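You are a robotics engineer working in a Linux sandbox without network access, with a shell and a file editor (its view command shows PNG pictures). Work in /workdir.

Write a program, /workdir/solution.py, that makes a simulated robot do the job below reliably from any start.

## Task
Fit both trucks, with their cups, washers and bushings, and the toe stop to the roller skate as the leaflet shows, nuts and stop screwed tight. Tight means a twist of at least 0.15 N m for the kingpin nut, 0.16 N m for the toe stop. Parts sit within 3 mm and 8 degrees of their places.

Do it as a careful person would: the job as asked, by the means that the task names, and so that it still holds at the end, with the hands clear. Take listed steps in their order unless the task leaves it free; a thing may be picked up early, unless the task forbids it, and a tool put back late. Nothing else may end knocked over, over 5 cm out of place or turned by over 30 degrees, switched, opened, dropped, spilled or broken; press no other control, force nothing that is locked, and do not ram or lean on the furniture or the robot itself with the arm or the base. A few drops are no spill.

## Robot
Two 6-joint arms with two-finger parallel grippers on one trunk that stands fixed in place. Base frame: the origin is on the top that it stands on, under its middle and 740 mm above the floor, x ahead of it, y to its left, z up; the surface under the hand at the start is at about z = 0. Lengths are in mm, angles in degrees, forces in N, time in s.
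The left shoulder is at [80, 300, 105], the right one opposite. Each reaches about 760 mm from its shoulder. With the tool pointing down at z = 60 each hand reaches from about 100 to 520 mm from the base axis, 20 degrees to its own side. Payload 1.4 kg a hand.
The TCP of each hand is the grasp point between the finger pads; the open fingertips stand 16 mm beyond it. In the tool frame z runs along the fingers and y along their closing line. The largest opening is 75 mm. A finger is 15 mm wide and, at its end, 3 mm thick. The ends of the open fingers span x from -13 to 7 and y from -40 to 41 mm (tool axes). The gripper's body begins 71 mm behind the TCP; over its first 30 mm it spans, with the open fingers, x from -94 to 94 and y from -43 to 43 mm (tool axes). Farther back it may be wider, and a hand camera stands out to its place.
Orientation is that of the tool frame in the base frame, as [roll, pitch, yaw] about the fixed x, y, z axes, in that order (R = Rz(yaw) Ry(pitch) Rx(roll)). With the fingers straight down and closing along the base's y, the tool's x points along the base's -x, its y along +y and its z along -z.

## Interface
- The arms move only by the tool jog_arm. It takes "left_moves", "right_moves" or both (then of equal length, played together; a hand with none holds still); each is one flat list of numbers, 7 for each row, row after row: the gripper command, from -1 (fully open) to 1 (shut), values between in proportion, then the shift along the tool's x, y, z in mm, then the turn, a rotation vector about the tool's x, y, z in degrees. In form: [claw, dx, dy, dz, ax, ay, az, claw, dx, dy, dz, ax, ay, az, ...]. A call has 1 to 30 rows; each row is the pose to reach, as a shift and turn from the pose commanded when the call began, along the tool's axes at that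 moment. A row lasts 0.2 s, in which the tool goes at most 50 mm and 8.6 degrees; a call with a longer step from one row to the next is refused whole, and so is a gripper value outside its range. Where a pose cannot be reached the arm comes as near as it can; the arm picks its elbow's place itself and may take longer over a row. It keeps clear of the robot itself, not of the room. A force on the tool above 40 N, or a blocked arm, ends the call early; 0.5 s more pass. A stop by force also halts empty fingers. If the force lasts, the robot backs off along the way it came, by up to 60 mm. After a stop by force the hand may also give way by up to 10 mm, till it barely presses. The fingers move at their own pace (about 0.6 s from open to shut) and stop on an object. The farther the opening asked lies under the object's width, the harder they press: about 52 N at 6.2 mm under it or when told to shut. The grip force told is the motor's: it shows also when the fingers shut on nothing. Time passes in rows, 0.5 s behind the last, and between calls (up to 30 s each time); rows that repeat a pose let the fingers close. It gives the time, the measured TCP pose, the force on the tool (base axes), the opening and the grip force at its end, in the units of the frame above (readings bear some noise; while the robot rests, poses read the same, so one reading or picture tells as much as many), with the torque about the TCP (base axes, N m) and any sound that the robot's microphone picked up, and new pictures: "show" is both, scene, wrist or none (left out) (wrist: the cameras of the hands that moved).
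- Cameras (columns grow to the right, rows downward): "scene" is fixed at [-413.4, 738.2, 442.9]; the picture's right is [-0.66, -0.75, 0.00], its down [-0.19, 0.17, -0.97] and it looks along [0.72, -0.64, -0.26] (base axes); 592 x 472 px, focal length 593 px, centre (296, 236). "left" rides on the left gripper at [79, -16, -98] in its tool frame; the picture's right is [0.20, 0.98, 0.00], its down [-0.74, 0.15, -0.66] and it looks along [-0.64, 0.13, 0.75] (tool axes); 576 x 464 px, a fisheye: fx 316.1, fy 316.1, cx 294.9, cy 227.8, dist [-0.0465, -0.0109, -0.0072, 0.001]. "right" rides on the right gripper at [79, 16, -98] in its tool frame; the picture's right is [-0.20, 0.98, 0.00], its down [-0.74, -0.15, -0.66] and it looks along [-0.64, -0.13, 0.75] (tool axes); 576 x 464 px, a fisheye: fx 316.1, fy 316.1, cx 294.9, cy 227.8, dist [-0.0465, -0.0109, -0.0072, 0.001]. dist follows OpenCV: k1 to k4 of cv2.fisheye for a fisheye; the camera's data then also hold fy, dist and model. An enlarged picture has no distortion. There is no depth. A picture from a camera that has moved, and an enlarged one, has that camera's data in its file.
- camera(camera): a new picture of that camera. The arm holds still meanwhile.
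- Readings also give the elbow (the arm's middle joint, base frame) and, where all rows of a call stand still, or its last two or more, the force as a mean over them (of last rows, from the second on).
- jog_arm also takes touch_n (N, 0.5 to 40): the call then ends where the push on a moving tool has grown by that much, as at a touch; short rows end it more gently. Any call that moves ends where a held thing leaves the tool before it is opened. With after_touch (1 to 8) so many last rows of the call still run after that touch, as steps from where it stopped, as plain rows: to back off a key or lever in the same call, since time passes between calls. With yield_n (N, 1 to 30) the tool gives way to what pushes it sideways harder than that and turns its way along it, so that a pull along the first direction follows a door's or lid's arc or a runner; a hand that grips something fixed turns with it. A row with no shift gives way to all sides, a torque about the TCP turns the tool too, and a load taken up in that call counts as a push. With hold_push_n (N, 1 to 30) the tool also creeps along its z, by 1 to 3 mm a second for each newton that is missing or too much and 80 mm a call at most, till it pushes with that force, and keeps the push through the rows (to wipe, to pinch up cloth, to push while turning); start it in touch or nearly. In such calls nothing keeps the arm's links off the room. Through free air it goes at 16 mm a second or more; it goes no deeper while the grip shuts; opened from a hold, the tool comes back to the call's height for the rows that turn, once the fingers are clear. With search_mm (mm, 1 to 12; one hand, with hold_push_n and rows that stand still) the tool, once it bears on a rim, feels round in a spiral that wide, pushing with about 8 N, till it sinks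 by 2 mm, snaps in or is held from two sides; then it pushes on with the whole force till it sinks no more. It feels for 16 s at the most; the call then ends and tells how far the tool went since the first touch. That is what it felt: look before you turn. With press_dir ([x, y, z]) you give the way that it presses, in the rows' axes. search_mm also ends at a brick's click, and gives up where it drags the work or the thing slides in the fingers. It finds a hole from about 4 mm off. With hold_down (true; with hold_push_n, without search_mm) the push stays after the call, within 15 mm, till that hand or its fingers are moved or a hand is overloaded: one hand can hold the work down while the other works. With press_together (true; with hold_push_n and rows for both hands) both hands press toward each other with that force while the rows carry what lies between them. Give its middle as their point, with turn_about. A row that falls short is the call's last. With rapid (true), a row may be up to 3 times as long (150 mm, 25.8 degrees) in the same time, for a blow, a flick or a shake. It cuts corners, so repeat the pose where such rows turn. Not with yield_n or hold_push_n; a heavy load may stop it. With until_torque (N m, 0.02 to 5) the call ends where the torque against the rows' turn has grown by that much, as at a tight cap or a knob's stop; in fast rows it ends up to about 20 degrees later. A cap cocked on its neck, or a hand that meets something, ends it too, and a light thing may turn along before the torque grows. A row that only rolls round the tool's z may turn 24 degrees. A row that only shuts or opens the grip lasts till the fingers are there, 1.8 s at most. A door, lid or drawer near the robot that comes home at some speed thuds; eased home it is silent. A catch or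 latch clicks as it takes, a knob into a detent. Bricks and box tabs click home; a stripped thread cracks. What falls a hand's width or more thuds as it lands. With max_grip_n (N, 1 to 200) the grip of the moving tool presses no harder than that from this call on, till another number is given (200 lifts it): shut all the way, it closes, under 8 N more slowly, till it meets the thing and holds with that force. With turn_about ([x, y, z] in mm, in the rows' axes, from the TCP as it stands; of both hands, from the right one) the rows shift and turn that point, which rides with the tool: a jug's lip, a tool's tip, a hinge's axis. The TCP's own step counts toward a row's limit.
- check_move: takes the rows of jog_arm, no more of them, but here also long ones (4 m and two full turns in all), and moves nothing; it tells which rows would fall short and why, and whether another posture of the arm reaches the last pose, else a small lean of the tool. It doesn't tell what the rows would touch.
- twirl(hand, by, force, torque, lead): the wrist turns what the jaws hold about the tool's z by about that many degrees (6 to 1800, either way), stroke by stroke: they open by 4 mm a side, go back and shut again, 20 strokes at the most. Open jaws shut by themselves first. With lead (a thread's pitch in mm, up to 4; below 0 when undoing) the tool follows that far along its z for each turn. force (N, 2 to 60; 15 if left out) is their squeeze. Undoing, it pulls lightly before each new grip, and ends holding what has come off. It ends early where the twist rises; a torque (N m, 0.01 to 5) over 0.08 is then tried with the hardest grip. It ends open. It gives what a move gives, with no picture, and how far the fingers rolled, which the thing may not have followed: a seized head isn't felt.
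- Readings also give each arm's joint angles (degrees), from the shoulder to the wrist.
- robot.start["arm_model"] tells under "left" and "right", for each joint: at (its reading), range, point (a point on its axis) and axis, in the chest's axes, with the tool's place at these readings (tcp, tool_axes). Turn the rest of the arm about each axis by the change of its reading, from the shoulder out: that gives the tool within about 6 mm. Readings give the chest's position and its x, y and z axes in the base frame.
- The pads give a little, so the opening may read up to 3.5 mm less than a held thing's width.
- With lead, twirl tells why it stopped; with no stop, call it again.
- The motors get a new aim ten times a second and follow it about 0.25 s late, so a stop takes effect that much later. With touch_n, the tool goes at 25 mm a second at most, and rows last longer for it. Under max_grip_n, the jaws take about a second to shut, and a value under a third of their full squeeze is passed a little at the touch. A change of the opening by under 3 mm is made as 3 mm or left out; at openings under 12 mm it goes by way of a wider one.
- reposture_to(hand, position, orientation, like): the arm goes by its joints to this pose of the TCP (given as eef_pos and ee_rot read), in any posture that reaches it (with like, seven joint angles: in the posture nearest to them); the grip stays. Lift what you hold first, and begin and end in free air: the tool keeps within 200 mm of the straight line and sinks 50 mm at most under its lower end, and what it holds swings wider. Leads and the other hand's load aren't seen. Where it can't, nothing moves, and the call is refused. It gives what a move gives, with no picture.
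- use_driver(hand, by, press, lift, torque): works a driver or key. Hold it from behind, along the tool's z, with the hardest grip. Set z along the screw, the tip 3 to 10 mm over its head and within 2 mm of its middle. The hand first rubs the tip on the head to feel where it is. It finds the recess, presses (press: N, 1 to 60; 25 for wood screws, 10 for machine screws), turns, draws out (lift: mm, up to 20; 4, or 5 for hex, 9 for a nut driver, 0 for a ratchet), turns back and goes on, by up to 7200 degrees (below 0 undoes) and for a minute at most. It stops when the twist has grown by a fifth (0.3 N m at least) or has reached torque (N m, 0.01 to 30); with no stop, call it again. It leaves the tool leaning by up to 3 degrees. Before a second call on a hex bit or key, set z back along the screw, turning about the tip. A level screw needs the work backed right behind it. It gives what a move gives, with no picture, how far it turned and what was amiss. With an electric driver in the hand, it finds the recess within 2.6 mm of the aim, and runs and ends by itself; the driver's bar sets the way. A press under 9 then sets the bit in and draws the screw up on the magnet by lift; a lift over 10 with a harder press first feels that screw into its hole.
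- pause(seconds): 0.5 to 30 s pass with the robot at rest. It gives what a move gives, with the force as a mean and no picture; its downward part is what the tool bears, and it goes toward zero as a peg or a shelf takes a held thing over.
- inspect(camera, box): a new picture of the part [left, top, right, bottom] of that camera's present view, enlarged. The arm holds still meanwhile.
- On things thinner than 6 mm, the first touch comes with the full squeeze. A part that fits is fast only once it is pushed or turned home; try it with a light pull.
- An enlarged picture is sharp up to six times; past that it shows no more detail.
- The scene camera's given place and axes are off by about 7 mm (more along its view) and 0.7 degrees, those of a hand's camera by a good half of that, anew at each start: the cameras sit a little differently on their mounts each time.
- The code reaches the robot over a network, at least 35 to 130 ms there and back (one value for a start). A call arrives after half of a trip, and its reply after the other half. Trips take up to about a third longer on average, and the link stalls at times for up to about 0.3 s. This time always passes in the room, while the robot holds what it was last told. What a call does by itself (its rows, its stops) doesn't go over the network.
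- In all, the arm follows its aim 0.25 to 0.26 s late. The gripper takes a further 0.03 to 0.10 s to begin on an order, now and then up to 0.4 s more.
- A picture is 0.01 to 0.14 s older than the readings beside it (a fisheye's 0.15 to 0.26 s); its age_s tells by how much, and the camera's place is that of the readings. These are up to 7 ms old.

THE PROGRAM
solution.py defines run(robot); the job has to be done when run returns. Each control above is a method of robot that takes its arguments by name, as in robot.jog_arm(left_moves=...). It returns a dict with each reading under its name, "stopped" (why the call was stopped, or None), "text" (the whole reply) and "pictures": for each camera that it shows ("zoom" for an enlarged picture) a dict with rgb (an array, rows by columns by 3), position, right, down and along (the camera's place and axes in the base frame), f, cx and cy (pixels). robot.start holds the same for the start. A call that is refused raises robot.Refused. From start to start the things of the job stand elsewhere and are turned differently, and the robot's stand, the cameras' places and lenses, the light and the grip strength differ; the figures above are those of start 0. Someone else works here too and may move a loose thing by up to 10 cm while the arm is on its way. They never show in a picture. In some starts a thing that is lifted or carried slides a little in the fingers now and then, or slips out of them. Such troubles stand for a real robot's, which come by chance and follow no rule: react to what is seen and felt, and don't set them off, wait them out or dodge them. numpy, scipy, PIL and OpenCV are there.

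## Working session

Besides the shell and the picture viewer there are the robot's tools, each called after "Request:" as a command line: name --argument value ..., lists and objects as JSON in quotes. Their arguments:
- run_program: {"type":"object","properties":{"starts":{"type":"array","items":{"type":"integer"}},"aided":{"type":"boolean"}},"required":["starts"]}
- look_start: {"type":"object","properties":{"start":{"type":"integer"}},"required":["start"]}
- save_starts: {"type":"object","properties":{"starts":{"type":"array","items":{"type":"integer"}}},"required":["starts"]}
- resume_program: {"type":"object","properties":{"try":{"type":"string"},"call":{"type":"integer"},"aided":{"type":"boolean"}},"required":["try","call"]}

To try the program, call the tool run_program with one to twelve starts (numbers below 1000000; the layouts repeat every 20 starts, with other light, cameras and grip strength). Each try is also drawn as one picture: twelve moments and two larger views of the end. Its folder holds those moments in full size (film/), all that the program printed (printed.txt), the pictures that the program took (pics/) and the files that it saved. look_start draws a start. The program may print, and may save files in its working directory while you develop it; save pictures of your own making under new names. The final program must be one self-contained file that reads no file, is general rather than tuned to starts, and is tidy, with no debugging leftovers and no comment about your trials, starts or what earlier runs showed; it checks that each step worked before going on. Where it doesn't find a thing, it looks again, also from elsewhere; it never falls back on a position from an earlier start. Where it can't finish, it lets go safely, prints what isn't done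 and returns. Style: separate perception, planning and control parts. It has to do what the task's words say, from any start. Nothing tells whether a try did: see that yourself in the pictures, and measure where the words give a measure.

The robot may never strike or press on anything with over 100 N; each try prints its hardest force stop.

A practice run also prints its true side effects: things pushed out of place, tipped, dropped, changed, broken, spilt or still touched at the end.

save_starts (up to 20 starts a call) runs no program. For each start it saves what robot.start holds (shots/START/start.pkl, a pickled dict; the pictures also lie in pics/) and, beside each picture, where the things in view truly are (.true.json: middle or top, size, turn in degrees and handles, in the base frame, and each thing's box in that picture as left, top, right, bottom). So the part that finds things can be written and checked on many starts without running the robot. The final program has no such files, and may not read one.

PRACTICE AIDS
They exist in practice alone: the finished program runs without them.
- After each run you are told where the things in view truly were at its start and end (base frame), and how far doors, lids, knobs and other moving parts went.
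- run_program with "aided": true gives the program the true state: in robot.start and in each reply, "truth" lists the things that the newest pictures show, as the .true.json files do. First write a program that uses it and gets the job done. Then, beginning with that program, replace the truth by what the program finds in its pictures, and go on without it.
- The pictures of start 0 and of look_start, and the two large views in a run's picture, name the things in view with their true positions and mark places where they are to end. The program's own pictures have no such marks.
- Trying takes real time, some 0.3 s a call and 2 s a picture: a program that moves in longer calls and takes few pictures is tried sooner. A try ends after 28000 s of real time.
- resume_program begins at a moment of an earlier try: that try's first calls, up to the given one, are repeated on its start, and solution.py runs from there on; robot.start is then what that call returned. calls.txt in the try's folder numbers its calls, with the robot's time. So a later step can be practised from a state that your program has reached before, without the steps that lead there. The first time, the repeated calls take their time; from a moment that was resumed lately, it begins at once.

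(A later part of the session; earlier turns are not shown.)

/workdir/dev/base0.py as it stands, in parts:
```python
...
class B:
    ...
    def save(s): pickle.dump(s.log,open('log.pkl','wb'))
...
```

```bash
cd /workdir && cat > lab.py <<'E'
import sys,glob,os
from PIL import Image,ImageDraw
# usage: lab.py rundir lo hi cols scale [filter]
d,lo,hi,cols,sc=sys.argv[1],int(sys.argv[2]),int(sys.argv[3]),int(sys.argv[4]),float(sys.argv[5]);flt=sys.argv[6] if len(sys.argv)>6 else ''
F=sorted([f for f in glob.glob(d+'/pics/*.png') if lo<=int(os.path.basename(f).split('_')[0])<=hi and any(x in os.path.basename(f) for x in flt.split(','))],key=lambda f:int(os.path.basename(f).split('_')[0]))
w=int(576*sc);W=Image.new('RGB',(w*cols,w*((len(F)+cols-1)//cols)))
for i,f in enumerate(F):
    m=Image.open(f).convert('RGB').rotate(180);m=m.resize((int(m.width*sc),int(m.height*sc)),Image.LANCZOS);ImageDraw.Draw(m).text((3,3),os.path.basename(f)[:-4],fill=(255,255,0));W.paste(m,(w*(i%cols),w*(i//cols)))
W.save('/workdir/pics/m.png');print(len(F))
E
python3 lab.py runs/027_start316 62 140 7 0.38; cp pics/m.png pics/a.png; ls runs/027_start310/pics | grep png | sort -n | awk -F_ '$1>620 && $1<800' | sed 's/.png//' | tr '\n' ' '; cat env.py dev/ed.py dev/fake.py
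```

```text
27
621_right 622_zoom 624_right 625_zoom 627_zoom 629_right 631_right 633_right 634_zoom 637_left 639_left 641_right 643_left 645_left 647_right 650_right 652_left 654_right 656_right 658_right 660_left 662_right 664_left 666_right 667_zoom 668_zoom 669_zoom 671_right 673_right 675_right 677_right 678_zoom 679_zoom 680_zoom 681_zoom 682_zoom 683_zoom 684_zoom 686_left 689_right 690_zoom 691_zoom 692_zoom 693_zoom 694_zoom 695_zoom 697_right 698_zoom 699_zoom 700_zoom 701_zoom 703_right 705_left 707_left 709_right 710_zoom 712_right 714_right 715_zoom 716_zoom 717_zoom 719_right 720_zoom 722_right 724_left 726_right 727_zoom 728_zoom 729_zoom 730_zoom 731_zoom 734_left 736_right 738_right 739_zoom 740_zoom 741_zoom 743_left 745_left 748_left 750_right 752_right 754_left 756_left 758_right 760_right 763_right 765_left 767_right 768_zoom 770_right 771_zoom 773_right 775_right 777_right 778_zoom 779_zoom 780_zoom 781_zoom 782_zoom 784_right 785_zoom 787_left 789_right 790_zoom 792_left 794_right 795_zoom 796_zoom 797_zoom 798_zoom 799_zoom import glob as _g
for _f in sorted(_g.glob('/workdir/src/*.py'))+['/workdir/dev/viz.py','/workdir/dev/load.py','/workdir/dev/bundle.py']: exec(compile(open(_f).read(),_f,'exec'))
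def sub(f,a,b):
    f='/workdir/'+f;s=open(f).read();assert s.count(a)==1,(f,s.count(a),a);open(f,'w').write(s.replace(a,b))
def cut(f,a,z,b):
    f='/workdir/'+f;s=open(f).read();assert s.count(a)==1,(f,s.count(a),a);i=s.index(a);j=s.index(z,i+1) if z else len(s);open(f,'w').write(s[:i]+b+s[j:])
# crude offline stand-in: follows commands exactly, returns a fixed picture
import pickle,os,sys,numpy as np
os.makedirs('/tmp/fake',exist_ok=True);os.chdir('/tmp/fake');os.system('rm -f *')
exec(compile(open('/workdir/solution.py').read(),'/workdir/solution.py','exec'))
import json,glob
class Fake:
    class Refused(Exception): pass
    def __init__(s,n):
        s.start=pickle.load(open('/workdir/shots/%d/start.pkl'%n,'rb'));T=[]
        for f in glob.glob('/workdir/shots/%d/pics/*.true.json'%n):
            j=json.load(open(f));T+=j if isinstance(j,list) else j['things']
        s.start['truth']=T;s.r=dict(s.start,stopped=None);s.T={h:read_pose(s.r,h) for h in SIDES}
    def jog_arm(s,**k):
        for h in SIDES:
            if h+'_moves' in k:
                R=np.reshape(k[h+'_moves'],(-1,7));P=from_twist(np.r_[np.zeros((1,6)),R[:,[4,5,6,1,2,3]]]);d=to_twist(inverse(P[:-1])@P[1:]);m=3 if k.get('rapid') else 1
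                assert norm(d[:,:3]).max()<8.6*m and norm(d[:,3:]).max()<50*m
                T=s.T[h]=s.T[h]@P[-1];s.r.update({h+'_eef_pos':T[:3,3],h+'_ee_rot':Rotation.from_matrix(T[:3,:3]).as_euler('xyz',degrees=True),h+'_finger_gap':max(37.5*(1-R[-1,0]),20),'time_s':s.r['time_s']+.5+.2*len(R)})
        return dict(s.r,pictures={})
    def camera(s,camera): return dict(pictures={camera:s.start['pictures'][camera]})
    def inspect(s,camera,box): return dict(pictures={'zoom':dict(s.start['pictures'][camera],rgb=s.start['pictures'][camera]['rgb']*0)})
    def pause(s,**k): return dict(s.r,pictures={})
FK=Fake(int(sys.argv[1]));_rs=restore
def restore(*a):
    o=_rs(*a)
    for arm in o.world.arms:
        T=FK.T[arm.name]=arm.goal.copy();FK.r.update({arm.name+'_eef_pos':T[:3,3],arm.name+'_ee_rot':Rotation.from_matrix(T[:3,:3]).as_euler('xyz',degrees=True)})
    return o
import warnings;warnings.simplefilter('ignore')
run(FK)
```

View /workdir/pics/a.png

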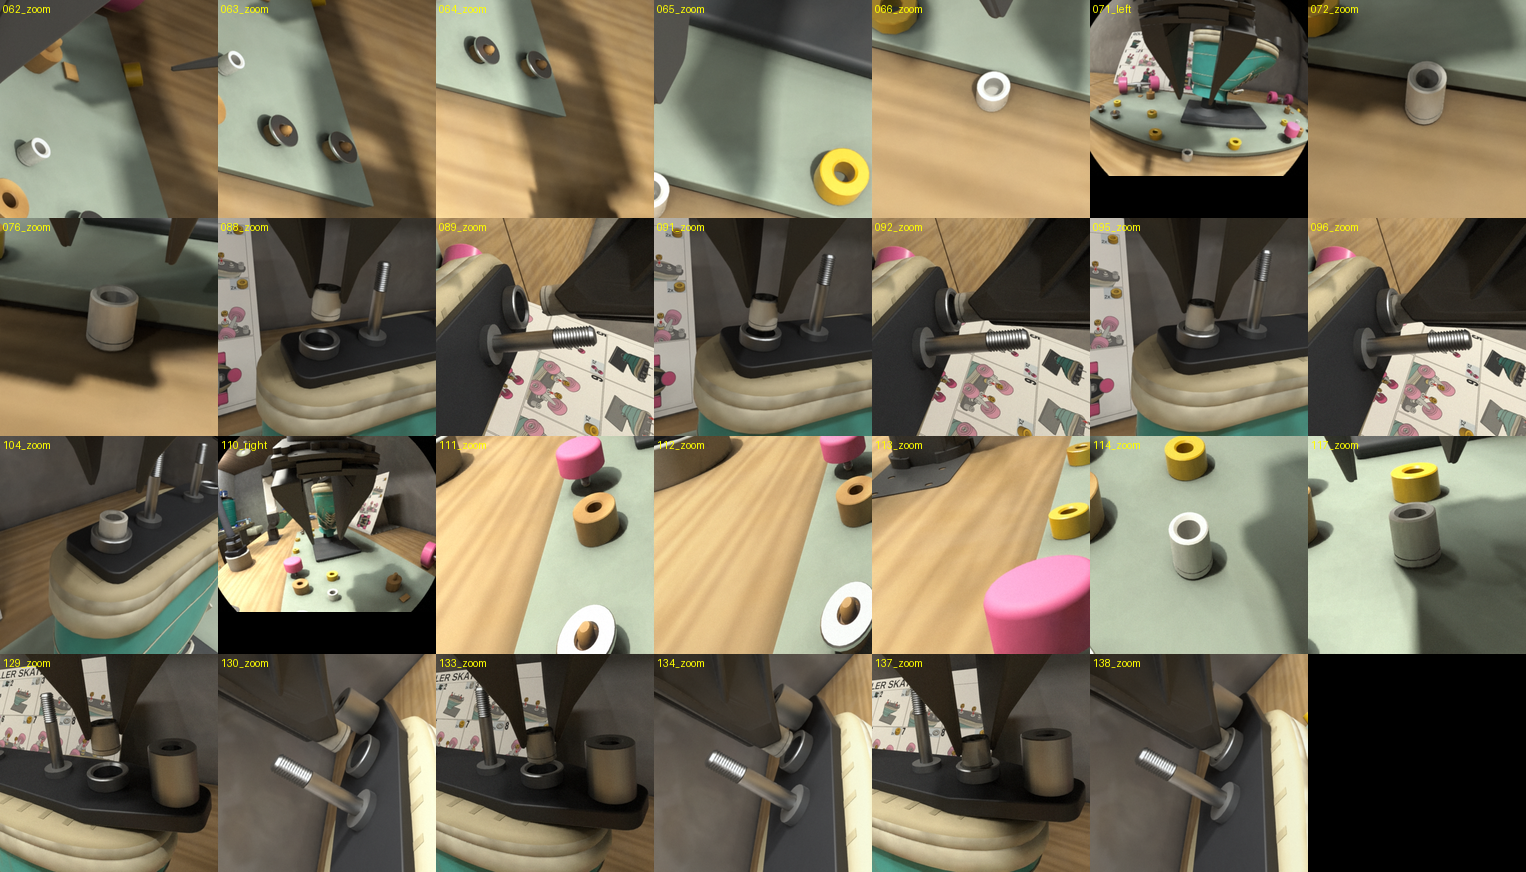

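```bash
cd /workdir && sed -n 136,175p runs/027_start316/calls.txt | tr '\n' ';'; python3 lab.py runs/027_start316 139 235 7 0.38; cp pics/m.png pics/a.png; python3 lab.py runs/027_start310 615 645 5 0.53;  cp pics/m.png pics/b.png
```

```text
136 174.5 s camera;137 174.8 s inspect;138 176.5 s jog_arm;139 177.2 s jog_arm;140 178.0 s jog_arm;141 178.1 s inspect;142 185.4 s jog_arm;143 185.4 s camera;144 185.7 s inspect;145 186.3 s inspect;146 186.8 s inspect;147 187.2 s inspect;148 187.8 s inspect;149 188.2 s inspect;150 188.8 s inspect;151 189.4 s inspect;152 190.1 s inspect;153 190.7 s inspect;154 191.3 s inspect;155 222.4 s jog_arm;156 222.5 s camera;157 222.9 s inspect;158 223.4 s inspect;159 223.9 s inspect;160 224.3 s inspect;161 224.9 s inspect;162 225.3 s inspect;163 226.1 s inspect;164 226.7 s inspect;165 229.1 s jog_arm;166 229.2 s camera;167 229.6 s inspect;168 230.1 s inspect;169 232.3 s jog_arm;170 232.3 s camera;171 232.6 s inspect;172 233.0 s inspect;173 233.5 s inspect;174 234.0 s inspect;175 234.6 s inspect;69
19
```

View /workdir/pics/a.png

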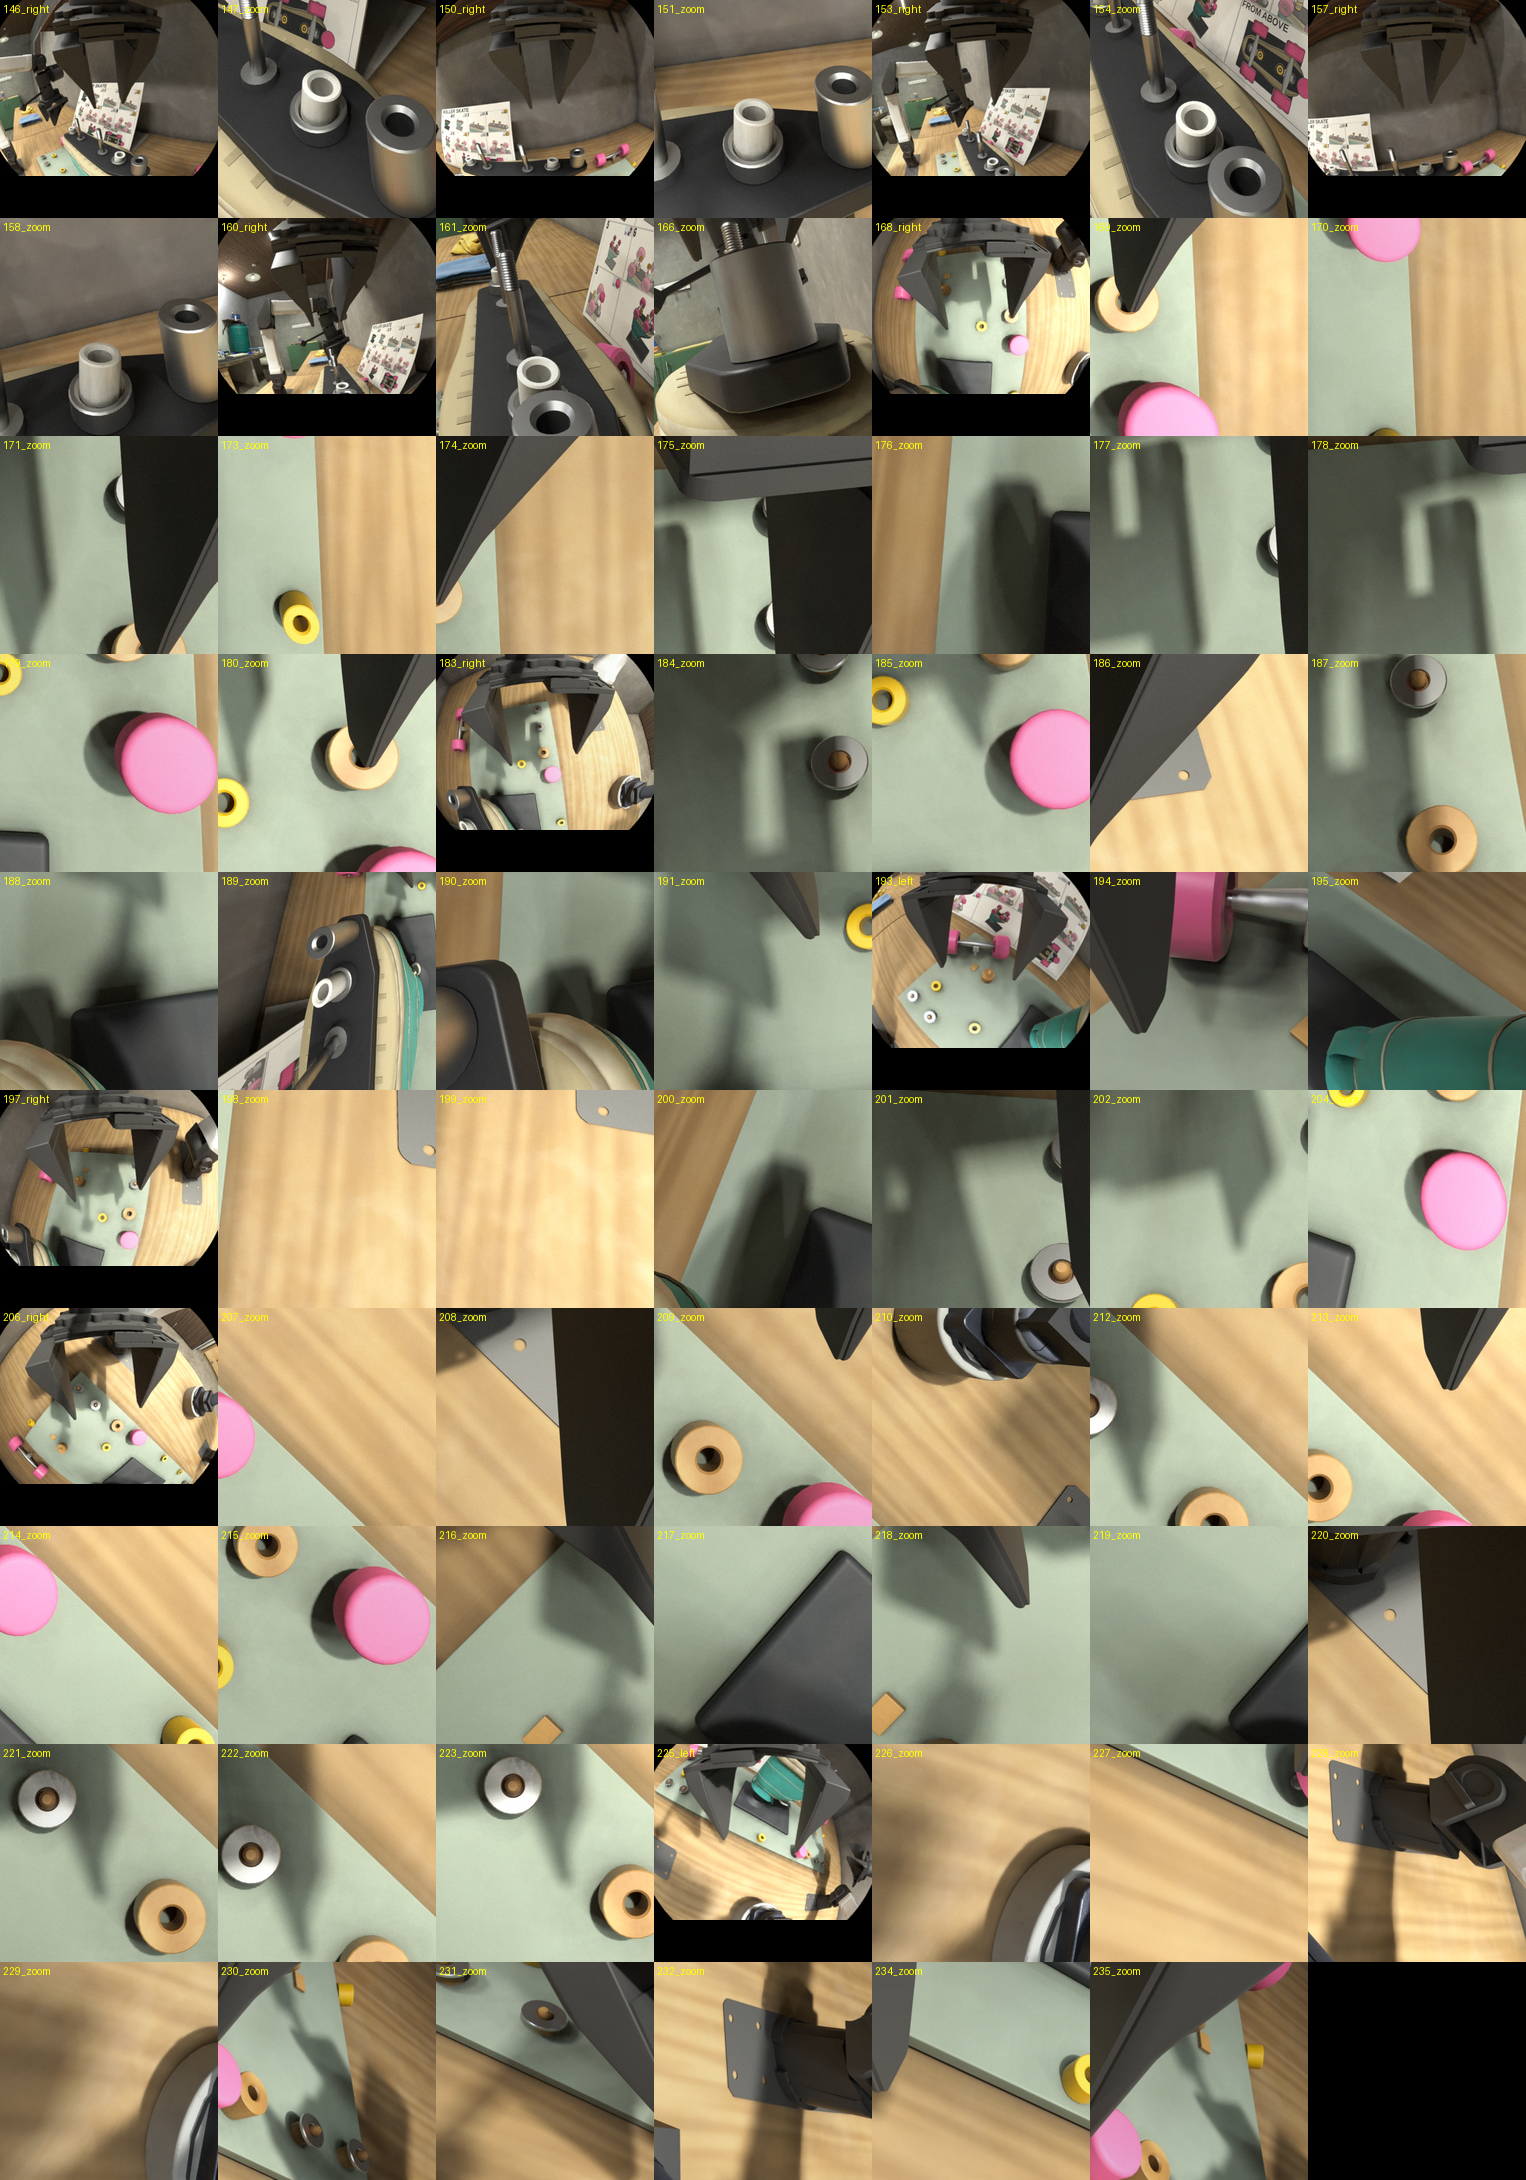

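View /workdir/pics/b.png

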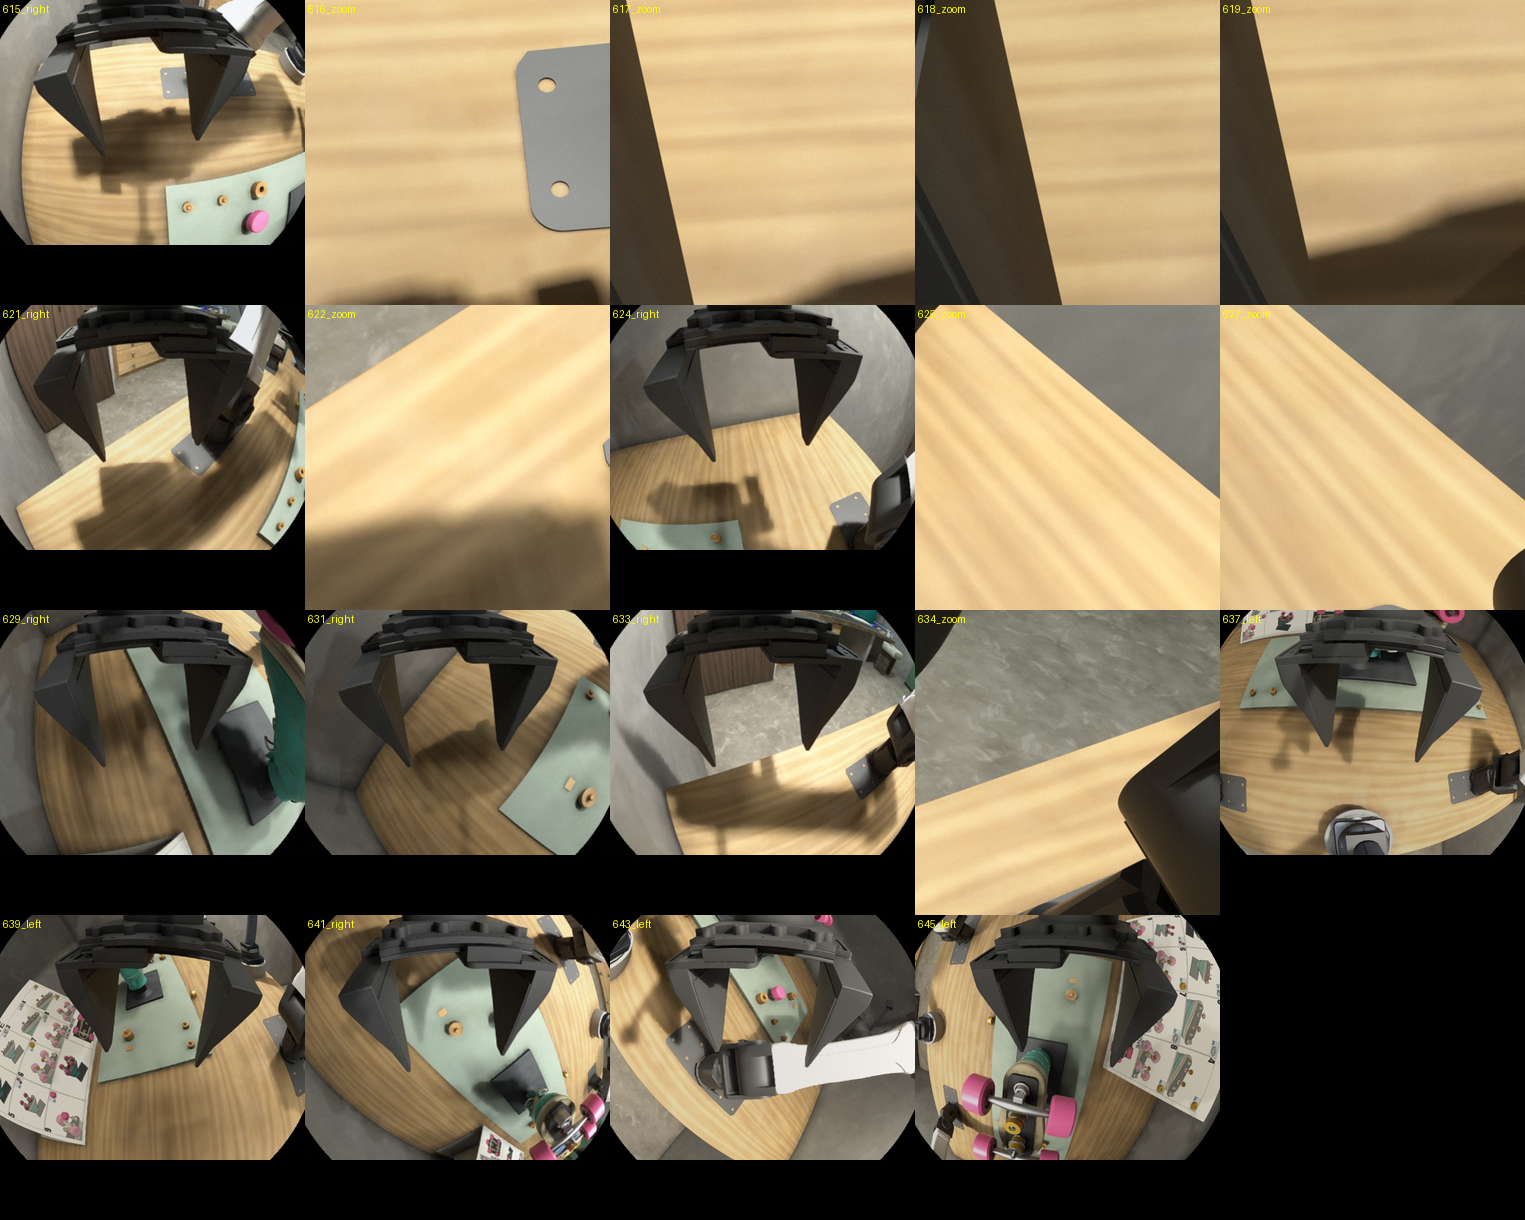

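```bash
cd /workdir; sed -n 112,132p runs/027_start316/calls.txt | tr '\n' ';'; ls runs/027_start310/pics | grep png | sort -n | awk -F_ '$1>560 && $1<616' | sed 's/.png//' | tr '\n' ' '; python3 lab.py runs/027_start310 585 612 5 0.5;  cp pics/m.png pics/b.png
```

```text
112 134.8 s jog_arm;113 134.8 s inspect;114 134.9 s inspect;115 137.2 s jog_arm;116 137.2 s inspect;117 137.3 s inspect;118 143.7 s jog_arm;119 145.8 s jog_arm;120 146.6 s jog_arm;121 147.4 s jog_arm;122 148.5 s jog_arm;123 151.8 s jog_arm;124 151.9 s camera;125 152.2 s inspect;126 156.2 s jog_arm;127 156.2 s camera;128 156.5 s inspect;129 161.8 s jog_arm;130 161.8 s camera;131 162.1 s inspect;132 167.8 s jog_arm;567_zoom 579_zoom 585_zoom 587_zoom 588_zoom 591_zoom 592_zoom 600_right 601_zoom 602_zoom 603_zoom 605_left 609_right 610_zoom 611_zoom 613_left 615_right 13
```

View /workdir/pics/b.png

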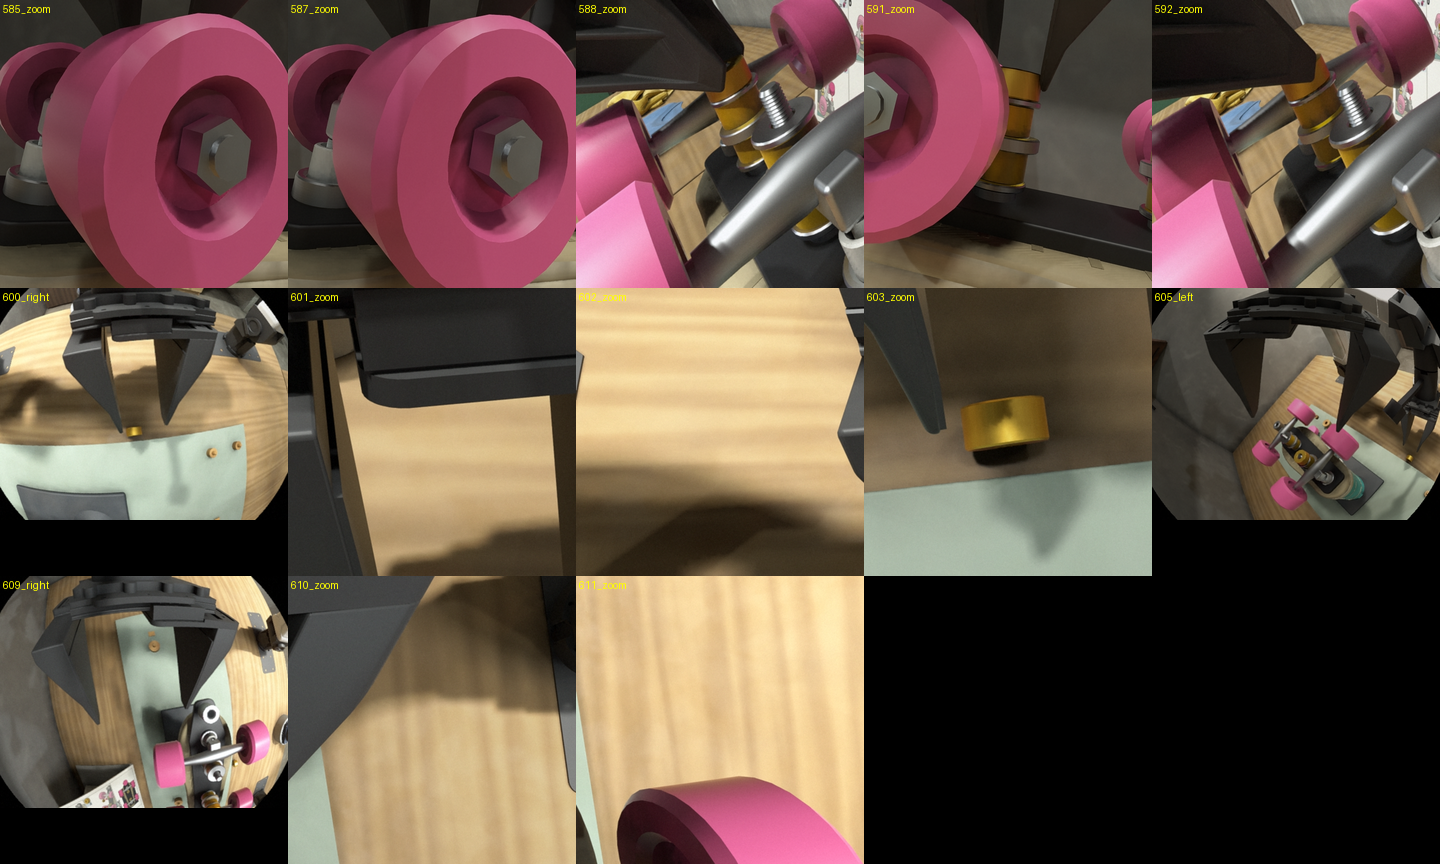

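```bash
cd /workdir && cat > solution.py <<'E'
def run(robot):
    print("\n".join(l for l in robot.start["text"].splitlines() if not l.startswith(("left","chest")))[:900])
E
```

```text
(no output)
```

Request:
resume_program --try "027_start316" --call 119

```text
start 316: the program ran to its end; ended at 146 s after 0 calls; force stops 0; side effects: rs skate is still touched; rs cup1 is still touched; picture: runs/028_start316/film.png
truly, at the start (base frame, mm): cushion washer middle [223.0, 263.0, 23.0], turned -90.0 degrees; yellow bushing middle [204.0, 30.0, 18.0], turned -26.0 degrees; skate truck middle [402.0, 307.0, 26.0], turned -143.0 degrees; yellow bushing middle [275.0, 300.0, 18.0], turned 11.0 degrees; cushion washer middle [223.0, 318.0, 23.0], turned -90.0 degrees; pivot cup middle [270.0, -191.0, 20.0], turned -39.0 degrees; cushion washer middle [223.0, -227.0, 23.0], turned -90.0 degrees; yellow bushing middle [387.0, -323.0, 11.0], turned 114.0 degrees; skate truck middle [491.0, -267.0, 14.0], turned 180.0 degrees; yellow bushing middle [281.0, -137.0, 18.0], turned -14.0 degrees; cushion washer middle [223.0, -282.0, 23.0], turned -90.0 degrees; kingpin nut middle [266.0, 191.0, 18.0], turned -42.0 degrees; toe stop middle [210.0, -102.0, 31.0], turned 114.0 degrees; right wheel of the rear truck middle [431.0, 259.0, 39.0], turned to -7.9 degrees (shut 0.0, open 360.0); left wheel of the rear truck middle [365.0, 347.0, 39.0], turned to -7.9 degrees (shut 0.0, open 360.0); right wheel of the front truck middle [485.0, -322.0, 27.0], turned to -10.8 degrees (shut 0.0, open 360.0)
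truly, at the end (base frame, mm): pivot cup middle [318.0, 93.0, 211.0], turned -18.0 degrees; cushion washer middle [223.0, 263.0, 23.0], turned -90.0 degrees; yellow bushing middle [204.0, 30.0, 18.0], turned -26.0 degrees; skate truck middle [402.0, 307.0, 26.0], turned -143.0 degrees; yellow bushing middle [275.0, 300.0, 18.0], turned 11.0 degrees; cushion washer middle [223.0, 318.0, 23.0], turned -90.0 degrees; pivot cup middle [318.0, -48.0, 211.0], turned -91.0 degrees; cushion washer middle [223.0, -227.0, 23.0], turned -90.0 degrees; yellow bushing middle [387.0, -323.0, 11.0], turned 114.0 degrees; skate truck middle [491.0, -267.0, 14.0], turned 180.0 degrees; yellow bushing middle [281.0, -137.0, 18.0], turned -14.0 degrees; cushion washer middle [223.0, -282.0, 23.0], turned -90.0 degrees; kingpin nut middle [266.0, 191.0, 18.0], turned -42.0 degrees; kingpin nut middle [203.0, 158.0, 18.0], turned -123.0 degrees; toe stop middle [210.0, -102.0, 31.0], turned 114.0 degrees; left wheel of the rear truck middle [365.0, 347.0, 39.0], turned to -7.9 degrees (shut 0.0, open 360.0)
truly, parts that move: right wheel of the rear truck turns from 0 (shut) to 360 (open) degrees: -7.9 at the start, -7.9 to -7.9 on the way, -7.9 at the end; left wheel of the rear truck turns from 0 (shut) to 360 (open) degrees: -7.9 at the start, -7.9 to -7.9 on the way, -7.9 at the end; right wheel of the front truck turns from 0 (shut) to 360 (open) degrees: -10.8 at the start, -10.8 to -10.8 on the way, -10.8 at the end; left wheel of the front truck turns from 0 (shut) to 360 (open) degrees: -107.4 at the start, -107.4 to -107.4 on the way, -107.4 at the end
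time_s: 145.8
right_eef_pos: [311.0, -49.3, 227.6]
right_ee_rot: [-177.2, 39.4, -154.1]
right_ft_force: [-0.5, -0.9, 3.5]
right_wrist_torque: [0.05, -0.01, 0.05]
right_finger_gap: 13.2
right_grasp_force: 20.2
right_joint angles: [51.0, -2.6, 0.0, 89.0, 58.0, 108.3, 20.2]
right_elbow: [64.9, -293.9, 368.8]
right joints allow a turn about the tool's z of: [100.0, -140.0]
```

Request:
resume_program --try "027_start316" --call 120

```text
start 316: the program ran to its end; ended at 147 s after 0 calls; force stops 0; side effects: rs skate is still touched; rs cup1 is still touched; picture: runs/029_start316/film.png
truly, at the start (base frame, mm): cushion washer middle [223.0, 263.0, 23.0], turned -90.0 degrees; yellow bushing middle [204.0, 30.0, 18.0], turned -26.0 degrees; skate truck middle [402.0, 307.0, 26.0], turned -143.0 degrees; yellow bushing middle [275.0, 300.0, 18.0], turned 11.0 degrees; cushion washer middle [223.0, 318.0, 23.0], turned -90.0 degrees; pivot cup middle [270.0, -191.0, 20.0], turned -39.0 degrees; cushion washer middle [223.0, -227.0, 23.0], turned -90.0 degrees; yellow bushing middle [387.0, -323.0, 11.0], turned 114.0 degrees; skate truck middle [491.0, -267.0, 14.0], turned 180.0 degrees; yellow bushing middle [281.0, -137.0, 18.0], turned -14.0 degrees; cushion washer middle [223.0, -282.0, 23.0], turned -90.0 degrees; kingpin nut middle [266.0, 191.0, 18.0], turned -42.0 degrees; toe stop middle [210.0, -102.0, 31.0], turned 114.0 degrees; right wheel of the rear truck middle [431.0, 259.0, 39.0], turned to -7.9 degrees (shut 0.0, open 360.0); left wheel of the rear truck middle [365.0, 347.0, 39.0], turned to -7.9 degrees (shut 0.0, open 360.0); right wheel of the front truck middle [485.0, -322.0, 27.0], turned to -10.8 degrees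 (shut 0.0, open 360.0)
truly, at the end (base frame, mm): pivot cup middle [318.0, 93.0, 211.0], turned -18.0 degrees; cushion washer middle [223.0, 263.0, 23.0], turned -90.0 degrees; yellow bushing middle [204.0, 30.0, 18.0], turned -26.0 degrees; skate truck middle [402.0, 307.0, 26.0], turned -143.0 degrees; yellow bushing middle [275.0, 300.0, 18.0], turned 11.0 degrees; cushion washer middle [223.0, 318.0, 23.0], turned -90.0 degrees; pivot cup middle [318.0, -48.0, 211.0], turned -91.0 degrees; cushion washer middle [223.0, -227.0, 23.0], turned -90.0 degrees; yellow bushing middle [387.0, -323.0, 11.0], turned 114.0 degrees; skate truck middle [491.0, -267.0, 14.0], turned 180.0 degrees; yellow bushing middle [281.0, -137.0, 18.0], turned -14.0 degrees; cushion washer middle [223.0, -282.0, 23.0], turned -90.0 degrees; kingpin nut middle [266.0, 191.0, 18.0], turned -42.0 degrees; kingpin nut middle [203.0, 158.0, 18.0], turned -123.0 degrees; toe stop middle [210.0, -102.0, 31.0], turned 114.0 degrees; left wheel of the rear truck middle [365.0, 347.0, 39.0], turned to -7.9 degrees (shut 0.0, open 360.0)
truly, parts that move: right wheel of the rear truck turns from 0 (shut) to 360 (open) degrees: -7.9 at the start, -7.9 to -7.9 on the way, -7.9 at the end; left wheel of the rear truck turns from 0 (shut) to 360 (open) degrees: -7.9 at the start, -7.9 to -7.9 on the way, -7.9 at the end; right wheel of the front truck turns from 0 (shut) to 360 (open) degrees: -10.8 at the start, -10.8 to -10.8 on the way, -10.8 at the end
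time_s: 146.6
right_eef_pos: [311.6, -49.5, 228.5]
right_ee_rot: [-177.3, 39.6, -154.4]
right_ft_force: [0.6, -0.1, 2.4]
right_wrist_torque: [0.03, 0.02, 0.01]
right_finger_gap: 13.2
right_grasp_force: 20.3
right_joint angles: [51.0, -2.7, 0.0, 89.0, 57.9, 108.3, 20.3]
right_elbow: [64.9, -293.9, 368.8]
right joints allow a turn about the tool's z of: [100.0, -140.0]
```

Request:
resume_program --try "027_start316" --call 121

```text
start 316: the program ran to its end; ended at 147 s after 0 calls; force stops 1, the hardest at 40 N; side effects: none; picture: runs/030_start316/film.png
truly, at the start (base frame, mm): cushion washer middle [223.0, 263.0, 23.0], turned -90.0 degrees; yellow bushing middle [204.0, 30.0, 18.0], turned -26.0 degrees; skate truck middle [402.0, 307.0, 26.0], turned -143.0 degrees; yellow bushing middle [275.0, 300.0, 18.0], turned 11.0 degrees; cushion washer middle [223.0, 318.0, 23.0], turned -90.0 degrees; pivot cup middle [270.0, -191.0, 20.0], turned -39.0 degrees; cushion washer middle [223.0, -227.0, 23.0], turned -90.0 degrees; yellow bushing middle [387.0, -323.0, 11.0], turned 114.0 degrees; skate truck middle [491.0, -267.0, 14.0], turned 180.0 degrees; yellow bushing middle [281.0, -137.0, 18.0], turned -14.0 degrees; cushion washer middle [223.0, -282.0, 23.0], turned -90.0 degrees; kingpin nut middle [266.0, 191.0, 18.0], turned -42.0 degrees; toe stop middle [210.0, -102.0, 31.0], turned 114.0 degrees; right wheel of the rear truck middle [431.0, 259.0, 39.0], turned to -7.9 degrees (shut 0.0, open 360.0); left wheel of the rear truck middle [365.0, 347.0, 39.0], turned to -7.9 degrees (shut 0.0, open 360.0); right wheel of the front truck middle [485.0, -322.0, 27.0], turned to -10.8 degrees (shut 0.0, open 360.0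)
truly, at the end (base frame, mm): pivot cup middle [318.0, 93.0, 211.0], turned -18.0 degrees; cushion washer middle [223.0, 263.0, 23.0], turned -90.0 degrees; yellow bushing middle [204.0, 30.0, 18.0], turned -26.0 degrees; skate truck middle [402.0, 307.0, 26.0], turned -143.0 degrees; yellow bushing middle [275.0, 300.0, 18.0], turned 11.0 degrees; cushion washer middle [223.0, 318.0, 23.0], turned -90.0 degrees; pivot cup middle [319.0, -48.0, 212.0], turned -95.0 degrees; cushion washer middle [223.0, -227.0, 23.0], turned -90.0 degrees; yellow bushing middle [387.0, -323.0, 11.0], turned 114.0 degrees; skate truck middle [491.0, -267.0, 14.0], turned 180.0 degrees; yellow bushing middle [281.0, -137.0, 18.0], turned -14.0 degrees; cushion washer middle [223.0, -282.0, 23.0], turned -90.0 degrees; kingpin nut middle [266.0, 191.0, 18.0], turned -42.0 degrees; toe stop middle [210.0, -102.0, 31.0], turned 114.0 degrees; left wheel of the rear truck middle [365.0, 347.0, 39.0], turned to -7.9 degrees (shut 0.0, open 360.0); roller skate middle [318.0, 16.0, 132.0], turned -90.0 degrees
truly, parts that move: right wheel of the rear truck turns from 0 (shut) to 360 (open) degrees: -7.9 at the start, -7.9 to -7.9 on the way, -7.9 at the end; left wheel of the rear truck turns from 0 (shut) to 360 (open) degrees: -7.9 at the start, -7.9 to -7.9 on the way, -7.9 at the end; right wheel of the front truck turns from 0 (shut) to 360 (open) degrees: -10.8 at the start, -10.8 to -10.8 on the way, -10.8 at the end
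time_s: 147.4
right_eef_pos: [313.8, -50.6, 230.8]
right_ee_rot: [-177.2, 40.2, -154.7]
right_ft_force: [-0.5, -0.1, -0.5]
right_mean force: [-1.18, -0.94, 4.54]
right_wrist_torque: [-0.02, 0.01, 0.04]
right_finger_gap: 17.2
right_grasp_force: 0.0
right_joint angles: [50.8, -2.9, 0.0, 88.8, 57.7, 108.7, 20.3]
right_elbow: [63.9, -295.0, 368.8]
right joints allow a turn about the tool's z of: [100.0, -140.0]
stops so far: 1, the hardest at 40 N
stopped in row 1 (right hand): the force on the tool passed its limit at 40 N (the readings are from after the stop); the commanded pose is now the measured one
```

```bash
cd /workdir && cp old/final_v1.py solution.py; ls runs/027_start305/pics | grep png | sort -n | awk -F_ '$1>660' | sed 's/.png//;s/_zoom//' | tr '\n' ' '; echo; python3 lab.py runs/027_start305 715 800 7 0.36;  cp pics/m.png pics/a.png; ls runs/027_start340/pics | grep png | sort -n | grep -v zoom | sed 's/.png//' | tr '\n' ' '
```

```text
661 662 667 668 670 671 678 682 684 690 692 702 708 710 712 713 722 723 735 736 747 748 755 758 760 761 769 770 775 776 782_right 783 787 798 799 804 805 807 808 810 811 818 820 822 832 834 835 848 849 860 861 864 865 869 870 
19
000_left 000_right 000_scene 003_left 004_right 031_right 043_right 052_left 058_right 068_left 124_right 128_right 141_right 156_right 159_right 165_right 207_left 244_right 290_left 323_right 360_left 404_right 417_right 425_right 429_right 465_right 512_right 519_right 523_right 571_left 614_left 643_right 671_left 796_right 809_right 822_right 838_left 842_left 855_left 860_left 864_left 985_right 
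```

View /workdir/pics/a.png

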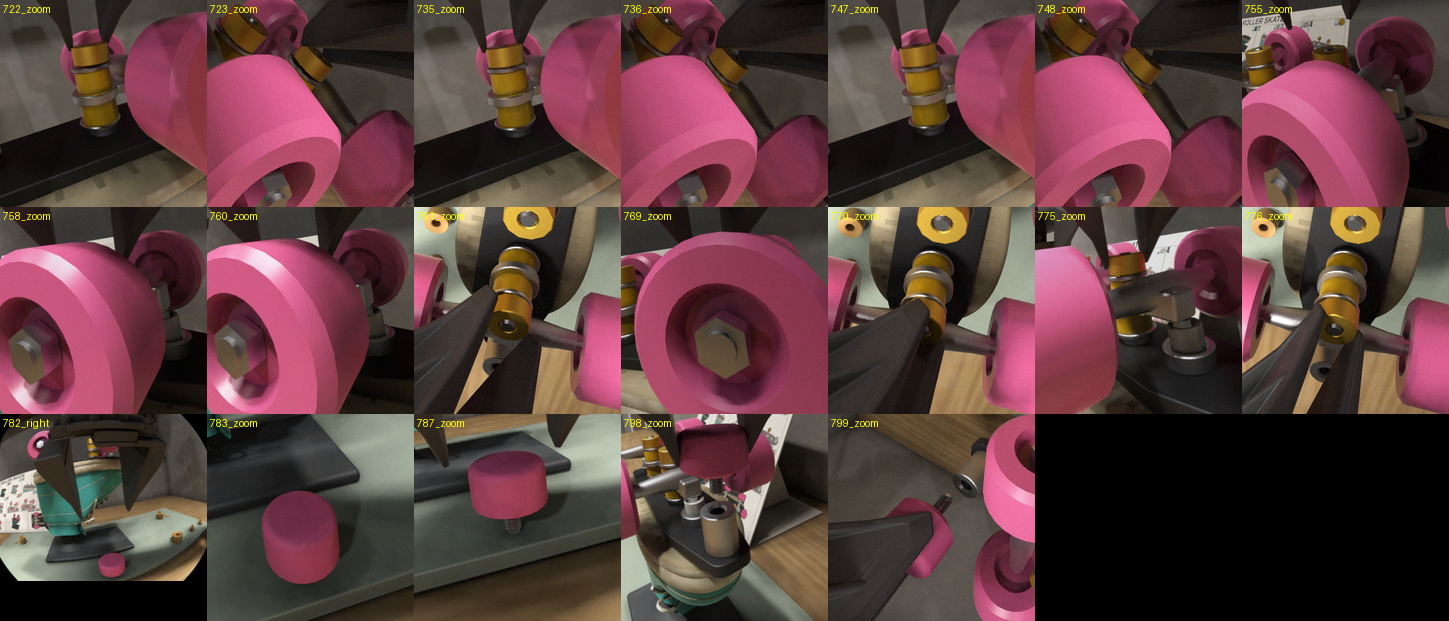

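```bash
cd /workdir && python3 lab.py runs/027_start305 676 723 4 0.62;  cp pics/m.png pics/a.png; python3 lab.py runs/027_start340 124 172 6 0.4;  cp pics/m.png pics/b.png;
```

```text
12
16
```

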